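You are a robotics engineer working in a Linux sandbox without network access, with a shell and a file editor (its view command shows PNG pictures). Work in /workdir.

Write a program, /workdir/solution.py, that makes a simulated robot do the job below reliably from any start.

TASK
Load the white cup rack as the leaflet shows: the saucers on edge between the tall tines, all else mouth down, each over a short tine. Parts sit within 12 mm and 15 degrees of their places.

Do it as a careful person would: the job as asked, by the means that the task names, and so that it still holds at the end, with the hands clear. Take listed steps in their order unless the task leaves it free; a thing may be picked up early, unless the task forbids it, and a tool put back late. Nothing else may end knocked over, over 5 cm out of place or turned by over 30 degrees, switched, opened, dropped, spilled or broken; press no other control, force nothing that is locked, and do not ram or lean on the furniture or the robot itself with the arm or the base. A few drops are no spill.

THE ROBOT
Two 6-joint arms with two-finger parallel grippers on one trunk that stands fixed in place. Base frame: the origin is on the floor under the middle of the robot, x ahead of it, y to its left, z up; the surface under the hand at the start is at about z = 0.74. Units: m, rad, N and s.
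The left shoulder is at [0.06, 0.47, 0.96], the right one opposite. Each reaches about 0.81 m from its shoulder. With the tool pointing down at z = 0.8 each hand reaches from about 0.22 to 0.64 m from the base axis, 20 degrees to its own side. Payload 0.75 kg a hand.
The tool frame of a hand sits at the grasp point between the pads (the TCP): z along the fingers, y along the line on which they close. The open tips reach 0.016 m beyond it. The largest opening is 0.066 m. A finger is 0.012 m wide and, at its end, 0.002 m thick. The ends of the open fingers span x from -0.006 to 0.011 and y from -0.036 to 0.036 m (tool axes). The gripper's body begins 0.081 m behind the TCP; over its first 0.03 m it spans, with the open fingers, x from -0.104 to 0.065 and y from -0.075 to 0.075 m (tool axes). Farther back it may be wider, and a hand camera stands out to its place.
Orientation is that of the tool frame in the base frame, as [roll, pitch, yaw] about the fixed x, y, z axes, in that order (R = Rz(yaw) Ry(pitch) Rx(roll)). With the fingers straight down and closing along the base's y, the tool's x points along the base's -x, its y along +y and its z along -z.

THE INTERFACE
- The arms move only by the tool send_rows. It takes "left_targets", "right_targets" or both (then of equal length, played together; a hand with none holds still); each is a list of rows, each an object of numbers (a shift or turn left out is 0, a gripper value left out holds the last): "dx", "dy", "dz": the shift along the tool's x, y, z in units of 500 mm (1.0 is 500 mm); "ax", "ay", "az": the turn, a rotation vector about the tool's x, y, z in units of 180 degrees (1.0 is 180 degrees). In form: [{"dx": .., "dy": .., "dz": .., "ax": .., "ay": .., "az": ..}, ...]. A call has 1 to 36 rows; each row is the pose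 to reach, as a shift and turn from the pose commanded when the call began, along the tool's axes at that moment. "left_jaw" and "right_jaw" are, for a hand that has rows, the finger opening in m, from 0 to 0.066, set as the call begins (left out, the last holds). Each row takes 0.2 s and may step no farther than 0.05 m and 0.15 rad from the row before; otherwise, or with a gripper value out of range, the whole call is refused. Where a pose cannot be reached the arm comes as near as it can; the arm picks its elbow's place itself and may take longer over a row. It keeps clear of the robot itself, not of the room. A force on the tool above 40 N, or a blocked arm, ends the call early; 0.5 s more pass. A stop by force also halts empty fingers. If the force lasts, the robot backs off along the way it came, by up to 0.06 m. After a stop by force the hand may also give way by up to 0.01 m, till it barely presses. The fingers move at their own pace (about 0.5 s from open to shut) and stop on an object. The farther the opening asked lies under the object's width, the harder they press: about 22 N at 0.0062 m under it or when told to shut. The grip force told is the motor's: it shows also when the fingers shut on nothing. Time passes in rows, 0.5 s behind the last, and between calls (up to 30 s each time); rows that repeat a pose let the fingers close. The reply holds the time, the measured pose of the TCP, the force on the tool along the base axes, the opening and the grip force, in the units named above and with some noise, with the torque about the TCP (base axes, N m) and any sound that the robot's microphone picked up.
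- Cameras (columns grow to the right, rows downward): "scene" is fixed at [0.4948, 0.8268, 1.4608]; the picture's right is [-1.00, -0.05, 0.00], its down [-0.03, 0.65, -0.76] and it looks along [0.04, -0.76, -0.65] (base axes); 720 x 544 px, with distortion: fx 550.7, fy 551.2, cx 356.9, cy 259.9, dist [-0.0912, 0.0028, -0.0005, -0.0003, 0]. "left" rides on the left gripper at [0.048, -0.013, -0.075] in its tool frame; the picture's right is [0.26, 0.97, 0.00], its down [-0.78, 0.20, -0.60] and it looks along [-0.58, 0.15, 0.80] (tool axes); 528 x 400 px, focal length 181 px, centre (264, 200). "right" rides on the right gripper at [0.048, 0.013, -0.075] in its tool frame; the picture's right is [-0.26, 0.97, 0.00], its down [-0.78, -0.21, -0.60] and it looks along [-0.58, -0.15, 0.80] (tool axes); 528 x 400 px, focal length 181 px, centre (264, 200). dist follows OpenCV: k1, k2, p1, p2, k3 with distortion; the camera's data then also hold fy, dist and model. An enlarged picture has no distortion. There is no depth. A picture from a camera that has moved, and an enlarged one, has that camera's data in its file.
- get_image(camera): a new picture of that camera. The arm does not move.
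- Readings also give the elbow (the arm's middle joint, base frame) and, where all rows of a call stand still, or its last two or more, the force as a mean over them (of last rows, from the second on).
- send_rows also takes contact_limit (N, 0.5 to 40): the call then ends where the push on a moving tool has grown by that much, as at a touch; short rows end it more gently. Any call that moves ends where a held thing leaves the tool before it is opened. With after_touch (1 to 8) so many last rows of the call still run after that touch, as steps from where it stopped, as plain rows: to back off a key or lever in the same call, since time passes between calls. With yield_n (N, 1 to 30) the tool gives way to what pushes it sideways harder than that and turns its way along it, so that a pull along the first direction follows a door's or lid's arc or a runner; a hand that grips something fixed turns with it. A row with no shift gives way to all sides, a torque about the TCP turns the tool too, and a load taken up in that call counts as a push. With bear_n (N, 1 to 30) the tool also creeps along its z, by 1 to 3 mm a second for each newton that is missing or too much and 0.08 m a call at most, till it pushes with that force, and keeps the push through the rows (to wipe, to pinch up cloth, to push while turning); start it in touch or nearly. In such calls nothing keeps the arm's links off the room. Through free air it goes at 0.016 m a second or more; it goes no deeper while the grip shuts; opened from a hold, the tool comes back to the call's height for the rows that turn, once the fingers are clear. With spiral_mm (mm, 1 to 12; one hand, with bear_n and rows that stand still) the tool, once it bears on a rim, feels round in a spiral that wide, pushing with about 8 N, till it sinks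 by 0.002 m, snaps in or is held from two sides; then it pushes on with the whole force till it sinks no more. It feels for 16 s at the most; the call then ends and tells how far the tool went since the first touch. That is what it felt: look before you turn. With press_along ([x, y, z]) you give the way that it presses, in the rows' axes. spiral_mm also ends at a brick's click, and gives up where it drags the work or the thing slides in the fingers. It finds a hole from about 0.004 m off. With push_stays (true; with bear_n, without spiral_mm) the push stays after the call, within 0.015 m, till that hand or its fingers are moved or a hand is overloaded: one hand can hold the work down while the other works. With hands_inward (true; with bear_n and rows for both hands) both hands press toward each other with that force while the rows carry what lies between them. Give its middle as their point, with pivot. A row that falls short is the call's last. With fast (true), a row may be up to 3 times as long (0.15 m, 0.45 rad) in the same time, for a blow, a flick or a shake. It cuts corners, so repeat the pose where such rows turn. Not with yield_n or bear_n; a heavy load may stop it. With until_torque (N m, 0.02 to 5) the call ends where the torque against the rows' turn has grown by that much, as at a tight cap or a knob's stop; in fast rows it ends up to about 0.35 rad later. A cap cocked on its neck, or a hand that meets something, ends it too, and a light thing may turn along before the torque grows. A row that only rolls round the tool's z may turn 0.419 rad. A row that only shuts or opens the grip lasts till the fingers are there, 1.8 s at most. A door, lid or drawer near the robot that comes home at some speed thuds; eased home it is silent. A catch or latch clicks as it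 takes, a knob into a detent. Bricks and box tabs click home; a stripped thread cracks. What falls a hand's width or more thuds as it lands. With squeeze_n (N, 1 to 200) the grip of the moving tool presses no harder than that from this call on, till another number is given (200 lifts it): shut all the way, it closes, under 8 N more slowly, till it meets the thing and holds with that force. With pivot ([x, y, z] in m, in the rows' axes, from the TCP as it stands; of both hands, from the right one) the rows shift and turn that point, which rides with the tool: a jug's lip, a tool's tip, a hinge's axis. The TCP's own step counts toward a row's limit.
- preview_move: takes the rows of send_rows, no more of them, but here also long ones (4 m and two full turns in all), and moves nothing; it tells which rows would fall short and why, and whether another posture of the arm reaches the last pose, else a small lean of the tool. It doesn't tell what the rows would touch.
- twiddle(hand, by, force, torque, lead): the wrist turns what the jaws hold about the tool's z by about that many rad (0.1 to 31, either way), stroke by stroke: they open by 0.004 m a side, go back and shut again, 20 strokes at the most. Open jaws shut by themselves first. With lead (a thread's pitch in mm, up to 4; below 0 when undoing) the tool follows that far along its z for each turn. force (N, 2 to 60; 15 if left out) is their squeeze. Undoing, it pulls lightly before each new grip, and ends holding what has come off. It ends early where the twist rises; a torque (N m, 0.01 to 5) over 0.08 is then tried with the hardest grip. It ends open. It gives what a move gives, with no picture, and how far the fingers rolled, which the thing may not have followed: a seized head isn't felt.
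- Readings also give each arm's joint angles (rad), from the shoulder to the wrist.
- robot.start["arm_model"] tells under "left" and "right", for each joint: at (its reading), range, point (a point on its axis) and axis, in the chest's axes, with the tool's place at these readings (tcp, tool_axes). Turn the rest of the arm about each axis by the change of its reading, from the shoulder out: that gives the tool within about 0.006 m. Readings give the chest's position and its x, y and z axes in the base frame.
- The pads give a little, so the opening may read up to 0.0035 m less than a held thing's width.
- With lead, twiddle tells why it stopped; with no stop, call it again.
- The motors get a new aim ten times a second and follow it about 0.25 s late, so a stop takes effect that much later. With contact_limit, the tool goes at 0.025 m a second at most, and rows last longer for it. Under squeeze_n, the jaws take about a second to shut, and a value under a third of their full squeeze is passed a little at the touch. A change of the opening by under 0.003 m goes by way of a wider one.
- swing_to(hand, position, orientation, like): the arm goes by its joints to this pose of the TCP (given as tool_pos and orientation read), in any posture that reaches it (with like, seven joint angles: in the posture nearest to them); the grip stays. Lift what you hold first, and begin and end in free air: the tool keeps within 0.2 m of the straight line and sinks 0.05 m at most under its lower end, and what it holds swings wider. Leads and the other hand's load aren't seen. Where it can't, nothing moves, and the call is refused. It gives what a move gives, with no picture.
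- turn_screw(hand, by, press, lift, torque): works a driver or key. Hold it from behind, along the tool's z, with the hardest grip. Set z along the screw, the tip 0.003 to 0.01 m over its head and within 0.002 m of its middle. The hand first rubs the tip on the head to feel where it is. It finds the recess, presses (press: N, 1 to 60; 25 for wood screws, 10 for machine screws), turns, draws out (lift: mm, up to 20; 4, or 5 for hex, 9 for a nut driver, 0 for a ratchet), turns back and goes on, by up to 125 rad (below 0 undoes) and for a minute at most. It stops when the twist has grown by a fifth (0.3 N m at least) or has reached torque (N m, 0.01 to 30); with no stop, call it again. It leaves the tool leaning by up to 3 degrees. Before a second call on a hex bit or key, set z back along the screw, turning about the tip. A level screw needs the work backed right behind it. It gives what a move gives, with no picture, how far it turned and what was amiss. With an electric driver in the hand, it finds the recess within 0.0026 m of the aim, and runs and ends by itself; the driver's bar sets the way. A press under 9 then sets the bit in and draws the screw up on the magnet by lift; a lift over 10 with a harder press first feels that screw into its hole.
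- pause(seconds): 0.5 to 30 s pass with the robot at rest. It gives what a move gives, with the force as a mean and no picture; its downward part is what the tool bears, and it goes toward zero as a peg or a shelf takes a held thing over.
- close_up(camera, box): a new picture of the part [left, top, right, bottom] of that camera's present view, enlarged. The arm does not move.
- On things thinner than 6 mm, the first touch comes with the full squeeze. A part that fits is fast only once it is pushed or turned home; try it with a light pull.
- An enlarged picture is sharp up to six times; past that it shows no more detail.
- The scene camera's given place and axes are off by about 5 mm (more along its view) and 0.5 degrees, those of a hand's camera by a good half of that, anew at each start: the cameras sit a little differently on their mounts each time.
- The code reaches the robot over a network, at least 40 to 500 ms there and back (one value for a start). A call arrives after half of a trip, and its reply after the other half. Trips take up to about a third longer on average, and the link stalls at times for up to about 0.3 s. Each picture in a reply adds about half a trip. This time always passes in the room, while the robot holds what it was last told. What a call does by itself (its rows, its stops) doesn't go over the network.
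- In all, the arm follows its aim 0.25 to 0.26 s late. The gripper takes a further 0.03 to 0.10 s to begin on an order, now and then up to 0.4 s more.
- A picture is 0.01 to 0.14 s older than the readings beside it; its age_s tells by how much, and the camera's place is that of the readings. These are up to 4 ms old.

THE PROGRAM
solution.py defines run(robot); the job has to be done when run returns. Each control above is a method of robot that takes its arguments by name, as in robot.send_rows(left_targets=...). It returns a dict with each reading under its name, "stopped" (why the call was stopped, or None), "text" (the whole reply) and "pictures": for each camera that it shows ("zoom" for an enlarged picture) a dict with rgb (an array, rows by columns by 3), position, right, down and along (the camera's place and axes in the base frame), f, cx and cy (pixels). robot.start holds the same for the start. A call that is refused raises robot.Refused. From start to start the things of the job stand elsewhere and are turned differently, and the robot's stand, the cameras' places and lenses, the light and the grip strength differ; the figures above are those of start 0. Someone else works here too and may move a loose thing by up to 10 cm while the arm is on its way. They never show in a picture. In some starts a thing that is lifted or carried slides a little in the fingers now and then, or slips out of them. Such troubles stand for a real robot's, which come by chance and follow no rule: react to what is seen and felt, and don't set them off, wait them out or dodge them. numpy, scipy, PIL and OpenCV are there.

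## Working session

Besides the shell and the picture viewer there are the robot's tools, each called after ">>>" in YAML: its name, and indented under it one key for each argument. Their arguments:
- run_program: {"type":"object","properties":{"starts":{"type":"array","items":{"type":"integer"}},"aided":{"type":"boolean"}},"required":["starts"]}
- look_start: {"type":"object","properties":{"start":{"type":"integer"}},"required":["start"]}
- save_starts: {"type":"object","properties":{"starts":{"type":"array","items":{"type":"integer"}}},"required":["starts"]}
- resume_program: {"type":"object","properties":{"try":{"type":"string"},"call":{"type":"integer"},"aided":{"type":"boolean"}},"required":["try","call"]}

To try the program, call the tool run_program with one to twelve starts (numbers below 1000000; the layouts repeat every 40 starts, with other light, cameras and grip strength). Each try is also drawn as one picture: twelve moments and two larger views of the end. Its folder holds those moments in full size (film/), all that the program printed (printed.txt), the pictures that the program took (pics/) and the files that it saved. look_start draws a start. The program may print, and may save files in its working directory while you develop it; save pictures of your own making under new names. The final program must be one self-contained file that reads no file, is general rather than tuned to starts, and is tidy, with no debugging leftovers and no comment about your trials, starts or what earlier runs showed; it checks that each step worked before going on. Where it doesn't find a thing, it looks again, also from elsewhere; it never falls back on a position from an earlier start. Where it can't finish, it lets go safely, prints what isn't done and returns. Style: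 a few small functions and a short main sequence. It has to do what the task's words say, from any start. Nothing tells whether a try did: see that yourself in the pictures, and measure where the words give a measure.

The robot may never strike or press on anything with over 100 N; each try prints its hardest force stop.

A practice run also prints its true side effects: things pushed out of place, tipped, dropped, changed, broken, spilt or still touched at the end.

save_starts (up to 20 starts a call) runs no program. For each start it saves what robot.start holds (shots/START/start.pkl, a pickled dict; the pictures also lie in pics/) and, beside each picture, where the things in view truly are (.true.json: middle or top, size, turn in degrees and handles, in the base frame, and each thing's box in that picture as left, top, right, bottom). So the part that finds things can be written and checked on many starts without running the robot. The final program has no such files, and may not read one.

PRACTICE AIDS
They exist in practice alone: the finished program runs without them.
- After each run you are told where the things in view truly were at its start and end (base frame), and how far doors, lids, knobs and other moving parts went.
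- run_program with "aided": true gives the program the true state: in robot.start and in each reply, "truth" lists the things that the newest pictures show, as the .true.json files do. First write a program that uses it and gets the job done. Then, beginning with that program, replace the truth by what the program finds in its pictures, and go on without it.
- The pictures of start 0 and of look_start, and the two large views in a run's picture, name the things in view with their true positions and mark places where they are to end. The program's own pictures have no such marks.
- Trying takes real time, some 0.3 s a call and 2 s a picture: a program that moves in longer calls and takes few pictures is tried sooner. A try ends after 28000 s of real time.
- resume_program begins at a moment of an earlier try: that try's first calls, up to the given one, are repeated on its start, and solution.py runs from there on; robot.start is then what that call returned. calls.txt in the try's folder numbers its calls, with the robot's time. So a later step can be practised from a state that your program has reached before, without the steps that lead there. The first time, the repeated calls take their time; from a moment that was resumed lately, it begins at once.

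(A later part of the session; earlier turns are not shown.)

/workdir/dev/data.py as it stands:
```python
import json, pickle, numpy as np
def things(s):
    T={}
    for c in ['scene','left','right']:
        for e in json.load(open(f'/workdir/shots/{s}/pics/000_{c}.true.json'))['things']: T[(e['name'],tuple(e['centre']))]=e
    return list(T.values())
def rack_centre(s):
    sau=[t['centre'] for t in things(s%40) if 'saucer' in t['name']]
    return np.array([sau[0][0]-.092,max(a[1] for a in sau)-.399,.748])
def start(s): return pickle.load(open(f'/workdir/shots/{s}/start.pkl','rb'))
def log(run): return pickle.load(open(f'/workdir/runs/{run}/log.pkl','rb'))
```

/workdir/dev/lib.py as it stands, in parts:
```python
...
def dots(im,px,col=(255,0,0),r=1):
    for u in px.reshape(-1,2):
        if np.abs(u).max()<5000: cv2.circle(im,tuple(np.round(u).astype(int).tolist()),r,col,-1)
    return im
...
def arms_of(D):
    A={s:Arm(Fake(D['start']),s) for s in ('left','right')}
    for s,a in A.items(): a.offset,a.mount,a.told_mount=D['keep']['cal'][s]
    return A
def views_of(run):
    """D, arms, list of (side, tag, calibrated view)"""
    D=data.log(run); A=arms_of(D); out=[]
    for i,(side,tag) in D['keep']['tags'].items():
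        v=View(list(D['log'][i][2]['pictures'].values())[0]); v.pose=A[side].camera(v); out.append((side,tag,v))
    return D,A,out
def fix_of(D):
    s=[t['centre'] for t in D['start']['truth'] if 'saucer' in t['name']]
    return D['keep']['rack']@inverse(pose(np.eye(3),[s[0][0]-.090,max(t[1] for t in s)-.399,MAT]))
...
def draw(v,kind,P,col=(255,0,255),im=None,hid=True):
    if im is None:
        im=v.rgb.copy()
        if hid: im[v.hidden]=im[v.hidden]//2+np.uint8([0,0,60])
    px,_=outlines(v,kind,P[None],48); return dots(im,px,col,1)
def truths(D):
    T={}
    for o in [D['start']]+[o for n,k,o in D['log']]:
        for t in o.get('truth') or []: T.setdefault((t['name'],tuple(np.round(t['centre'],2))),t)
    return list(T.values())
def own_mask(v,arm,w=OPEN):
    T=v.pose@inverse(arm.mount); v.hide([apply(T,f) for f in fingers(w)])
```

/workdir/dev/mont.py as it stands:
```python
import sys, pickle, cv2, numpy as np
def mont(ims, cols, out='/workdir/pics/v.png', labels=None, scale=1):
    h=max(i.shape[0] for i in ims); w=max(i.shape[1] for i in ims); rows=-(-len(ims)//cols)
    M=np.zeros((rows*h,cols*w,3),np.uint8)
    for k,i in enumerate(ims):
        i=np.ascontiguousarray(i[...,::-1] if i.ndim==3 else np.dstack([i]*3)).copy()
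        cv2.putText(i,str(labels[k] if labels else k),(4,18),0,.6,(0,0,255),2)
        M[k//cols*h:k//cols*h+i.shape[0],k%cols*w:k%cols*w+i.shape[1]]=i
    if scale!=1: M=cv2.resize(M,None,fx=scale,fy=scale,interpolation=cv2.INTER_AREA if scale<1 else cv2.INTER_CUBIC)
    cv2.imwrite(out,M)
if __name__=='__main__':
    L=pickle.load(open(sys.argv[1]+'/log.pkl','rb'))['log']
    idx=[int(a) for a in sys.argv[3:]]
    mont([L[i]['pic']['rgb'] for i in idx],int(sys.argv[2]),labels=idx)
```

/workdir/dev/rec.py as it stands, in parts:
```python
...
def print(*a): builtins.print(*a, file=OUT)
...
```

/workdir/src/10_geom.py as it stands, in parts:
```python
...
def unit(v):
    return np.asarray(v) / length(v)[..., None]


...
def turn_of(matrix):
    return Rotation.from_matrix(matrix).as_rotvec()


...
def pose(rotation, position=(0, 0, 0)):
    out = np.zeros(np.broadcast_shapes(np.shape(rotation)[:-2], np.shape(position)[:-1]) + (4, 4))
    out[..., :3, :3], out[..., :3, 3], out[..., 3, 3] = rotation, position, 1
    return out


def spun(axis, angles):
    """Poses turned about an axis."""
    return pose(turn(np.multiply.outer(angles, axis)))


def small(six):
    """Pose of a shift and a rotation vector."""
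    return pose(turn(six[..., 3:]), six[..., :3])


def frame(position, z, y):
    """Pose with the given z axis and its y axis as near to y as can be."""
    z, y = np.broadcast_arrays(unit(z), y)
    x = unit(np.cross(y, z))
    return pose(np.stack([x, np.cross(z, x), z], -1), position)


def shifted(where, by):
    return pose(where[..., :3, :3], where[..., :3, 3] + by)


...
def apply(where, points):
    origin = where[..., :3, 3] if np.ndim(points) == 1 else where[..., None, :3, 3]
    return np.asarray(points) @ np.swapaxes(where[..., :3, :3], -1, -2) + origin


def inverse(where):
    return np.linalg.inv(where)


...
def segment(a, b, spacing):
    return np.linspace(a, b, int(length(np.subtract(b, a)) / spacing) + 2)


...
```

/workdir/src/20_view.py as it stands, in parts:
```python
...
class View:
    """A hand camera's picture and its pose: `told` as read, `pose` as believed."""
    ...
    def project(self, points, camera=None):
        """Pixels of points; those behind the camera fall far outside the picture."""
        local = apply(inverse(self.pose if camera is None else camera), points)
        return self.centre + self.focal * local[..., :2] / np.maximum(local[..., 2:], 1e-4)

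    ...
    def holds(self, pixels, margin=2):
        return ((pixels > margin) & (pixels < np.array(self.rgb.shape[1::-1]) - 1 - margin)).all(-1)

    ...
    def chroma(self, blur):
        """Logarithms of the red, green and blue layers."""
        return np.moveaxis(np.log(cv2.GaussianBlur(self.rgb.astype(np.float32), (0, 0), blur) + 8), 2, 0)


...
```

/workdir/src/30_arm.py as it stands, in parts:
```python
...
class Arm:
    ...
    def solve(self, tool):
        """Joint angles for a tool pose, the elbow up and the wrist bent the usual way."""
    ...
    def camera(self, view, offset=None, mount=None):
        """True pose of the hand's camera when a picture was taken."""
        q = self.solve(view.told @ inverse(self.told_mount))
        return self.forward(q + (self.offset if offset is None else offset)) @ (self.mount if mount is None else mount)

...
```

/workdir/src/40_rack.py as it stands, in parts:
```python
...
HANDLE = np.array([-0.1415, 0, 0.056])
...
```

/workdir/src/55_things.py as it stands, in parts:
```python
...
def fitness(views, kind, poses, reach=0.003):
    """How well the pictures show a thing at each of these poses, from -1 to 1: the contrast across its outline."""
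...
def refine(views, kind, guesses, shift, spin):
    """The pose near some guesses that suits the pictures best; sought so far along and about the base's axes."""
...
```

```bash
cd /workdir/dev; export OMP_NUM_THREADS=1 OPENBLAS_NUM_THREADS=1
cat > t23.py <<'E'
from lib import *
def white(r,g,b): return [(b-0.0*r)/0.3]
class K: colour=staticmethod(white); band=.004
def hull(w,h,lean,z0=0): return np.array([[t*np.sin(lean),y,z0+t*np.cos(lean)] for t in (0,h) for y in (-w/2,w/2)])
ims=[]
for s in (0,9,26,24,31,13):
    D=data.log('012_start%d'%s); A=arms_of(D); rack=D['keep']['rack']; vs=[]
    for n,k,o in D['log']:
        if n=='get_image':
            v=View(o['pictures'][k['camera']]); v.pose=A[k['camera']].camera(v); own_mask(v,A[k['camera']]); v.hidden[340:]=True
            if v.holds(v.project(apply(rack,[.33,-.03,.1]))): vs.append(v)
    k=K(); k.hull=hull(.3,.3,.4)
    G=rack@shifted(spun(Z,np.linspace(-.4,.4,9))[:,None],np.array(list(product(np.arange(.18,.4,.015),np.arange(-.2,.15,.015),[-.008])))).reshape(-1,4,4)
    P=G[fitness(vs,k,G,.015).argmax()]
    rng=np.random.default_rng(0); x=np.r_[.3,.3,.4,0,0,0]; best=-1
    for it in range(900):
        sh=1-it/950; y=x+rng.normal(size=6)*[.02,.02,.06,.01,.01,.04]*sh*(rng.random(6)<.5); k.hull=hull(*y[:3]); Q=P@small(np.r_[y[3:5],0,0,0,y[5]])
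        f=fitness(vs,k,Q,.012 if it<400 else .004)[0]
        if it==400: best=-1;y=x;f=-.5
        if f>best: best,x,B=f,y,Q
    k.hull=hull(*x[:3]); print(s,len(vs),x[:3],round(best,2),apply(inverse(rack),B[:3,3]),np.degrees(turn_of(B[:3,:3]))[2].round())
    for v in vs[::len(vs)//3][:3]: ims.append(draw(v,k,B,hid=False))
mont(ims[:12],4,scale=.75)
E
time python3 t23.py
```

```text
0 22 [0.2795 0.3038 0.5123] 0.48 [ 0.2358 -0.1148 -0.008 ] -11.0
9 23 [0.3204 0.3028 0.4945] 0.48 [ 0.2672  0.0436 -0.008 ] -2.0
26 27 [0.2477 0.3008 0.4823] 0.43 [ 0.261  -0.0896 -0.008 ] 2.0
24 27 [0.3203 0.3026 0.4909] 0.42 [ 0.2818 -0.0354 -0.008 ] 6.0
31 21 [0.3186 0.3014 0.4914] 0.42 [ 0.2731  0.0187 -0.008 ] 13.0
13 22 [0.3221 0.3028 0.4978] 0.49 [ 0.2629  0.0851 -0.008 ] -20.0
real	1m28.084s
user	1m27.230s
sys	0m0.492s
```

View /workdir/pics/v.png

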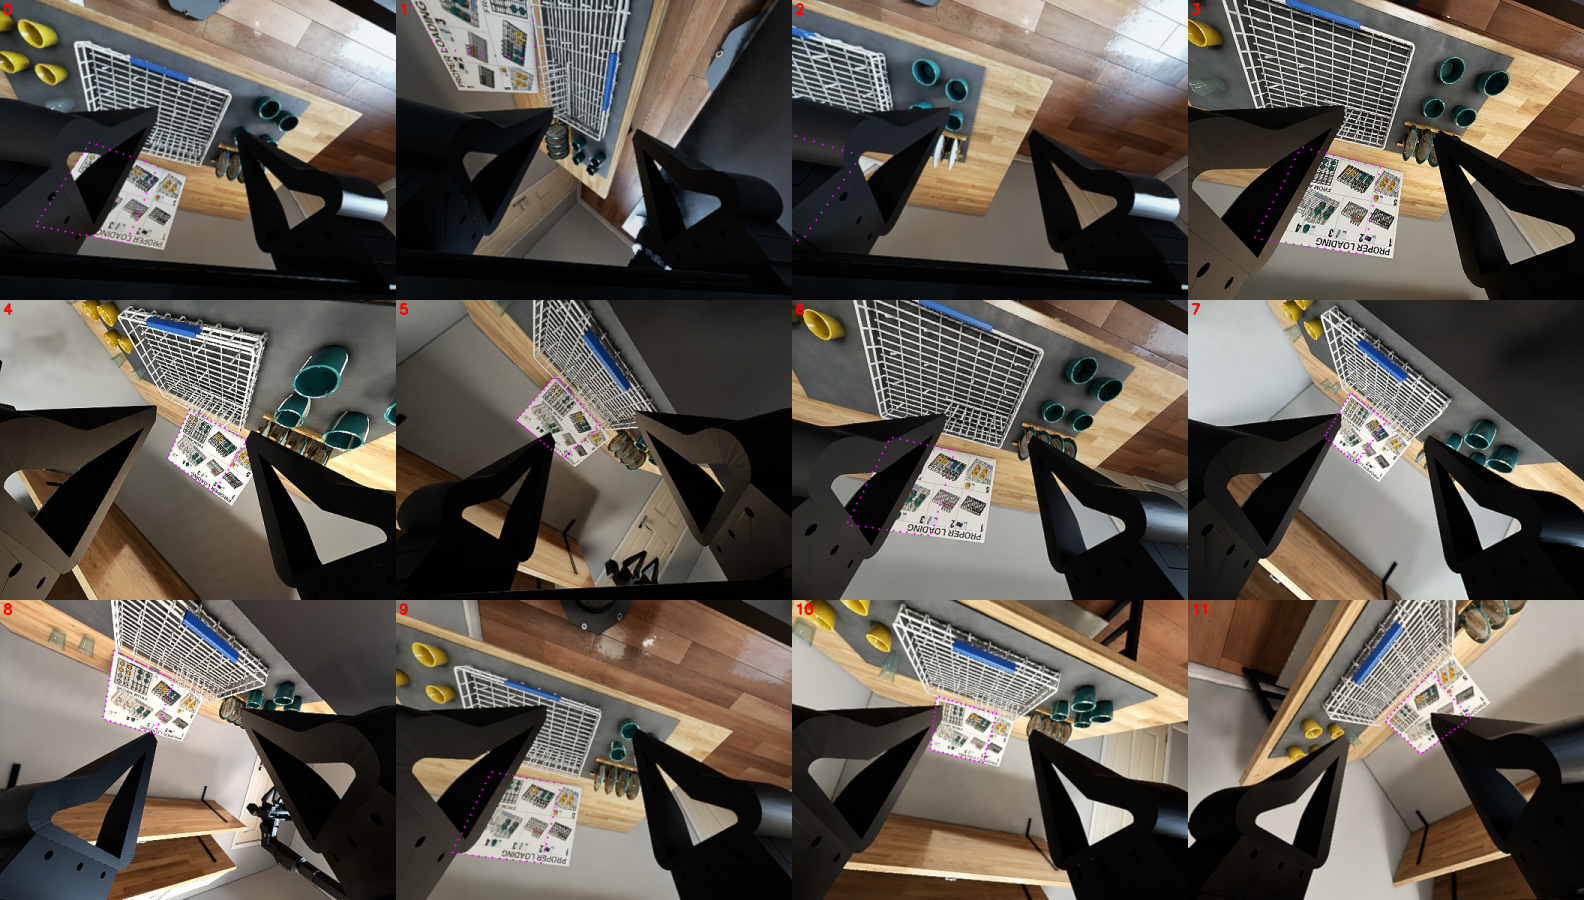

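```bash
cd /workdir/dev; export OMP_NUM_THREADS=1 OPENBLAS_NUM_THREADS=1
cat > t23.py <<'E'
from lib import *
import time
def white(r,g,b): return [cv2.morphologyEx(b,cv2.MORPH_CLOSE,np.ones((5,5)))/0.3]
class K: colour=staticmethod(white); band=1
def hull(w,h,lean,z0=0): return np.array([[t*np.sin(lean),y,z0+t*np.cos(lean)] for t in (0,h) for y in (-w/2,w/2)])
ims=[]
for s in (0,2,5,9,13,24,26,27,31,32,38):
    D=data.log('012_start%d'%s); A=arms_of(D); rack=D['keep']['rack']; vs=[]
    for i,(n,k,o) in enumerate(D['log']):
        if n=='get_image' and i not in D['keep']['tags']:
            v=View(o['pictures'][k['camera']]); v.pose=A[k['camera']].camera(v); own_mask(v,A[k['camera']]); v.hidden[340:]=True
            if v.holds(v.project(apply(rack,[.33,-.03,.1]))): vs.append(v)
    k=K(); k.hull=hull(.42,.303,.495); t0=time.time()
    G=rack@shifted(spun(Z,np.linspace(-.45,.45,7))[:,None],np.array(list(product(np.arange(.18,.42,.02),np.arange(-.2,.2,.02),[-.008])))).reshape(-1,4,4)
    f=fitness(vs,k,G,.02); P=refine(vs,k,G[np.argsort(-f)[:8]],[.02,.02,0],.1*Z); t0=time.time()-t0
    ws=np.arange(.39,.45,.01); fw=[]
    for w in ws: k.hull=hull(w,.303,.495); fw.append(fitness(vs,k,P@pose(np.eye(3),np.linspace(-.015,.015,13)[:,None]*Y),.004).max())
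    k.hull=hull(.42,.303,.495)
    print(s,len(vs),round(t0,1),f.max().round(2),fitness(vs,k,P).round(2),apply(inverse(rack),P[:3,3]),np.degrees(turn_of(P[:3,:3]))[2].round(),ws[np.argmax(fw)].round(2))
    v=max(vs,key=lambda v:fitness([v],k,P)[0]); ims.append(draw(v,k,P,hid=False))
mont(ims[:12],4,scale=.7)
E
time python3 t23.py
```

```text
0 14 0.7 0.6 [0.51] [ 0.25   -0.0435 -0.008 ] -12.0 0.42
2 14 0.7 0.44 [0.37] [ 0.2731 -0.0007 -0.008 ] 14.0 0.42
5 15 0.8 0.57 [0.48] [ 0.2659 -0.0246 -0.008 ] 3.0 0.42
9 17 0.7 0.53 [0.47] [ 0.2691  0.0949 -0.008 ] -2.0 0.42
13 16 0.8 0.49 [0.42] [ 0.2789  0.1309 -0.008 ] -20.0 0.42
24 19 1.0 0.45 [0.4] [ 0.277   0.0159 -0.008 ] 6.0 0.42
26 21 1.2 0.46 [0.4] [ 0.2562 -0.0013 -0.008 ] 1.0 0.42
27 17 1.0 0.56 [0.49] [ 0.2727 -0.0097 -0.008 ] 10.0 0.42
31 14 0.8 0.39 [0.32] [ 0.2615  0.068  -0.008 ] 13.0 0.42
32 17 1.0 0.56 [0.51] [ 0.2581 -0.0623 -0.008 ] 0.0 0.42
38 17 0.8 0.42 [0.38] [ 0.2273  0.0714 -0.008 ] 5.0 0.42
real	0m12.034s
user	0m11.536s
sys	0m0.448s
```

View /workdir/pics/v.png

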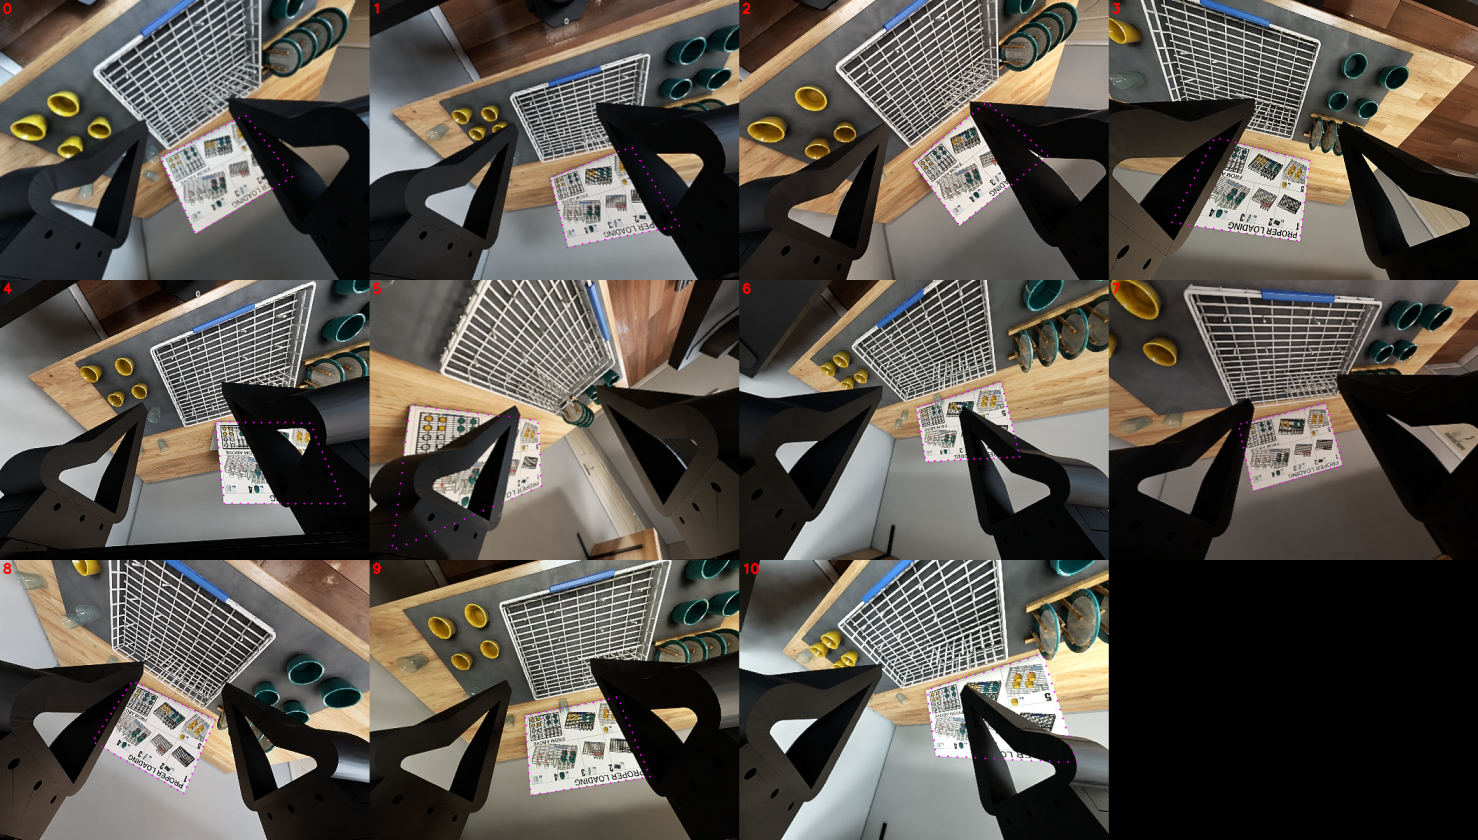

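```bash
cd /workdir/dev; export OMP_NUM_THREADS=1 OPENBLAS_NUM_THREADS=1
cat > t24.py <<'E'
from lib import *
# colour of the true handle pixels over all recorded runs
for s in (0,2,5,9,13,21,24,26,27,31,32,38):
    D=data.log('012_start%d'%s); c=data.rack_centre(s); out={}
    for n,k,o in D['log']:
        if n=='get_image':
            v=View(o['pictures'][k['camera']]); r,g,b=v.chroma(.7); B=b-.5*(r+g)
            u=v.project(c+HANDLE)
            if not v.holds(u,5): continue
            m=np.zeros(B.shape,bool); m[max(int(u[1])-40,0):int(u[1])+40,max(int(u[0])-40,0):int(u[0])+40]=True; m&=b>3.8
            if m.sum()<200: continue
            i=np.argsort(-B[m])[20:80]; out.setdefault(k['camera'],[]).append([(b-r)[m][i].mean(),(b-g)[m][i].mean(),(b-r)[b>3.8].clip(-9,9).mean()])
    print(s,*['%s min %s med %s'%(k,np.sort(v,0)[min(1,len(v)-1)].round(2),np.median(v,0).round(2)) for k,v in out.items()])
E
python3 t24.py; tail -5 ../runs/012_start21/out.txt
```

```text
0 left min [ 1.19  0.54 -0.05] med [ 1.36  0.62 -0.01] right min [ 0.79  0.36 -0.03] med [ 1.1   0.55 -0.01]
2 left min [ 1.17  0.56 -0.13] med [ 1.31  0.6  -0.06] right min [ 0.8   0.42 -0.09] med [ 1.24  0.64 -0.04]
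5 left min [ 1.05  0.56 -0.27] med [ 1.25  0.61 -0.1 ] right min [ 0.87  0.45 -0.17] med [ 1.04  0.55 -0.14]
9 left min [ 0.92  0.48 -0.15] med [ 1.2   0.52 -0.12] right min [ 0.74  0.38 -0.19] med [ 0.9   0.47 -0.16]
13 left min [ 1.07  0.49 -0.18] med [ 1.21  0.54 -0.12] right min [ 0.88  0.46 -0.09] med [ 1.06  0.53 -0.06]
21 left min [ 1.03  0.49 -0.12] med [ 1.2   0.55 -0.07] right min [ 0.81  0.41 -0.18] med [ 0.68  0.36 -0.18]
24 left min [ 1.01  0.42 -0.28] med [ 1.11  0.49 -0.16] right min [ 0.64  0.33 -0.26] med [ 0.95  0.49 -0.22]
26 left min [ 1.01  0.46 -0.12] med [ 1.16  0.55 -0.07] right min [ 0.76  0.37 -0.17] med [ 1.1   0.55 -0.14]
27 left min [ 1.04  0.53 -0.2 ] med [ 1.18  0.56 -0.1 ] right min [ 0.65  0.39 -0.2 ] med [ 1.01  0.56 -0.17]
31 left min [ 1.08  0.45 -0.17] med [ 1.17  0.54 -0.1 ] right min [ 0.52  0.26 -0.2 ] med [ 0.95  0.47 -0.17]
32 left min [ 0.98  0.43 -0.2 ] med [ 1.21  0.53 -0.16] right min [ 0.73  0.36 -0.19] med [ 0.94  0.46 -0.17]
38 left min [ 1.06  0.48 -0.11] med [ 1.25  0.52 -0.04] right min [ 0.84  0.35 -0.04] med [ 1.03  0.51 -0.01]
    rack = find_rack(arm)
  File "solution.py", line 479, in find_rack
    raise Trouble("the rack was not found")
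<run_path>.Trouble: the rack was not found
```

```bash
cd /workdir/dev; export OMP_NUM_THREADS=1 OPENBLAS_NUM_THREADS=1
cat > t25.py <<'E'
from lib import *
D,A,V=views_of('012_start5'); F=fix_of(D); TT=truths(D)
vs=[v for _,t,v in V if t=='espresso saucer']
c=apply(F,max([t for t in TT if 'saucer' in t['name']],key=lambda t:t['centre'][1])['centre'])
P=refine(vs,SAUCER,frame(c,-Y,X),[.006]*3,.05)
def tri(a,b):
    M=np.zeros((3,3));r=np.zeros(3)
    for v,u in zip(vs,(a,b)):
        d=unit(v.pose[:3,:3]@np.r_[(np.array(u)-v.centre)/v.focal,1]); Q=np.eye(3)-np.outer(d,d); M+=Q; r+=Q@v.pose[:3,3]
    p=np.linalg.solve(M,r); return ((p-P[:3,3])*1000).round(1),[ (v.project(p)-u).round() for v,u in zip(vs,(a,b))]
for a in ((303,165),(233,142),(268,307),(210,290)):
    print(a,min([(np.abs(tri(a,b)[1]).max(),tri(a,b)[0].tolist()) for b in ((310,174),(252,210),(279,312),(230,340))]))
print(P[:3,3]-D['keep']['rack'][:3,3])
ims=[]
for v in vs:
    im=draw(v,SAUCER,P)
    for x in (-.026,.026):
        for y in (-.011,.011): dots(im,v.project(segment(P[:3,3]+[x,y,-.05],P[:3,3]+[x,y,.022],.01)),(0,255,0),2)
    ims.append(im)
mont(ims,2,scale=1.4)
E
python3 t25.py
```

```text
(303, 165) (np.float64(0.0), [-23.6, 11.3, 20.4])
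(233, 142) (np.float64(1.0), [-23.9, -12.0, 20.7])
(268, 307) (np.float64(5.0), [61.0, 18.7, -71.2])
(210, 290) (np.float64(0.0), [23.3, -11.5, 22.4])
[0.0901 0.3976 0.0609]
```

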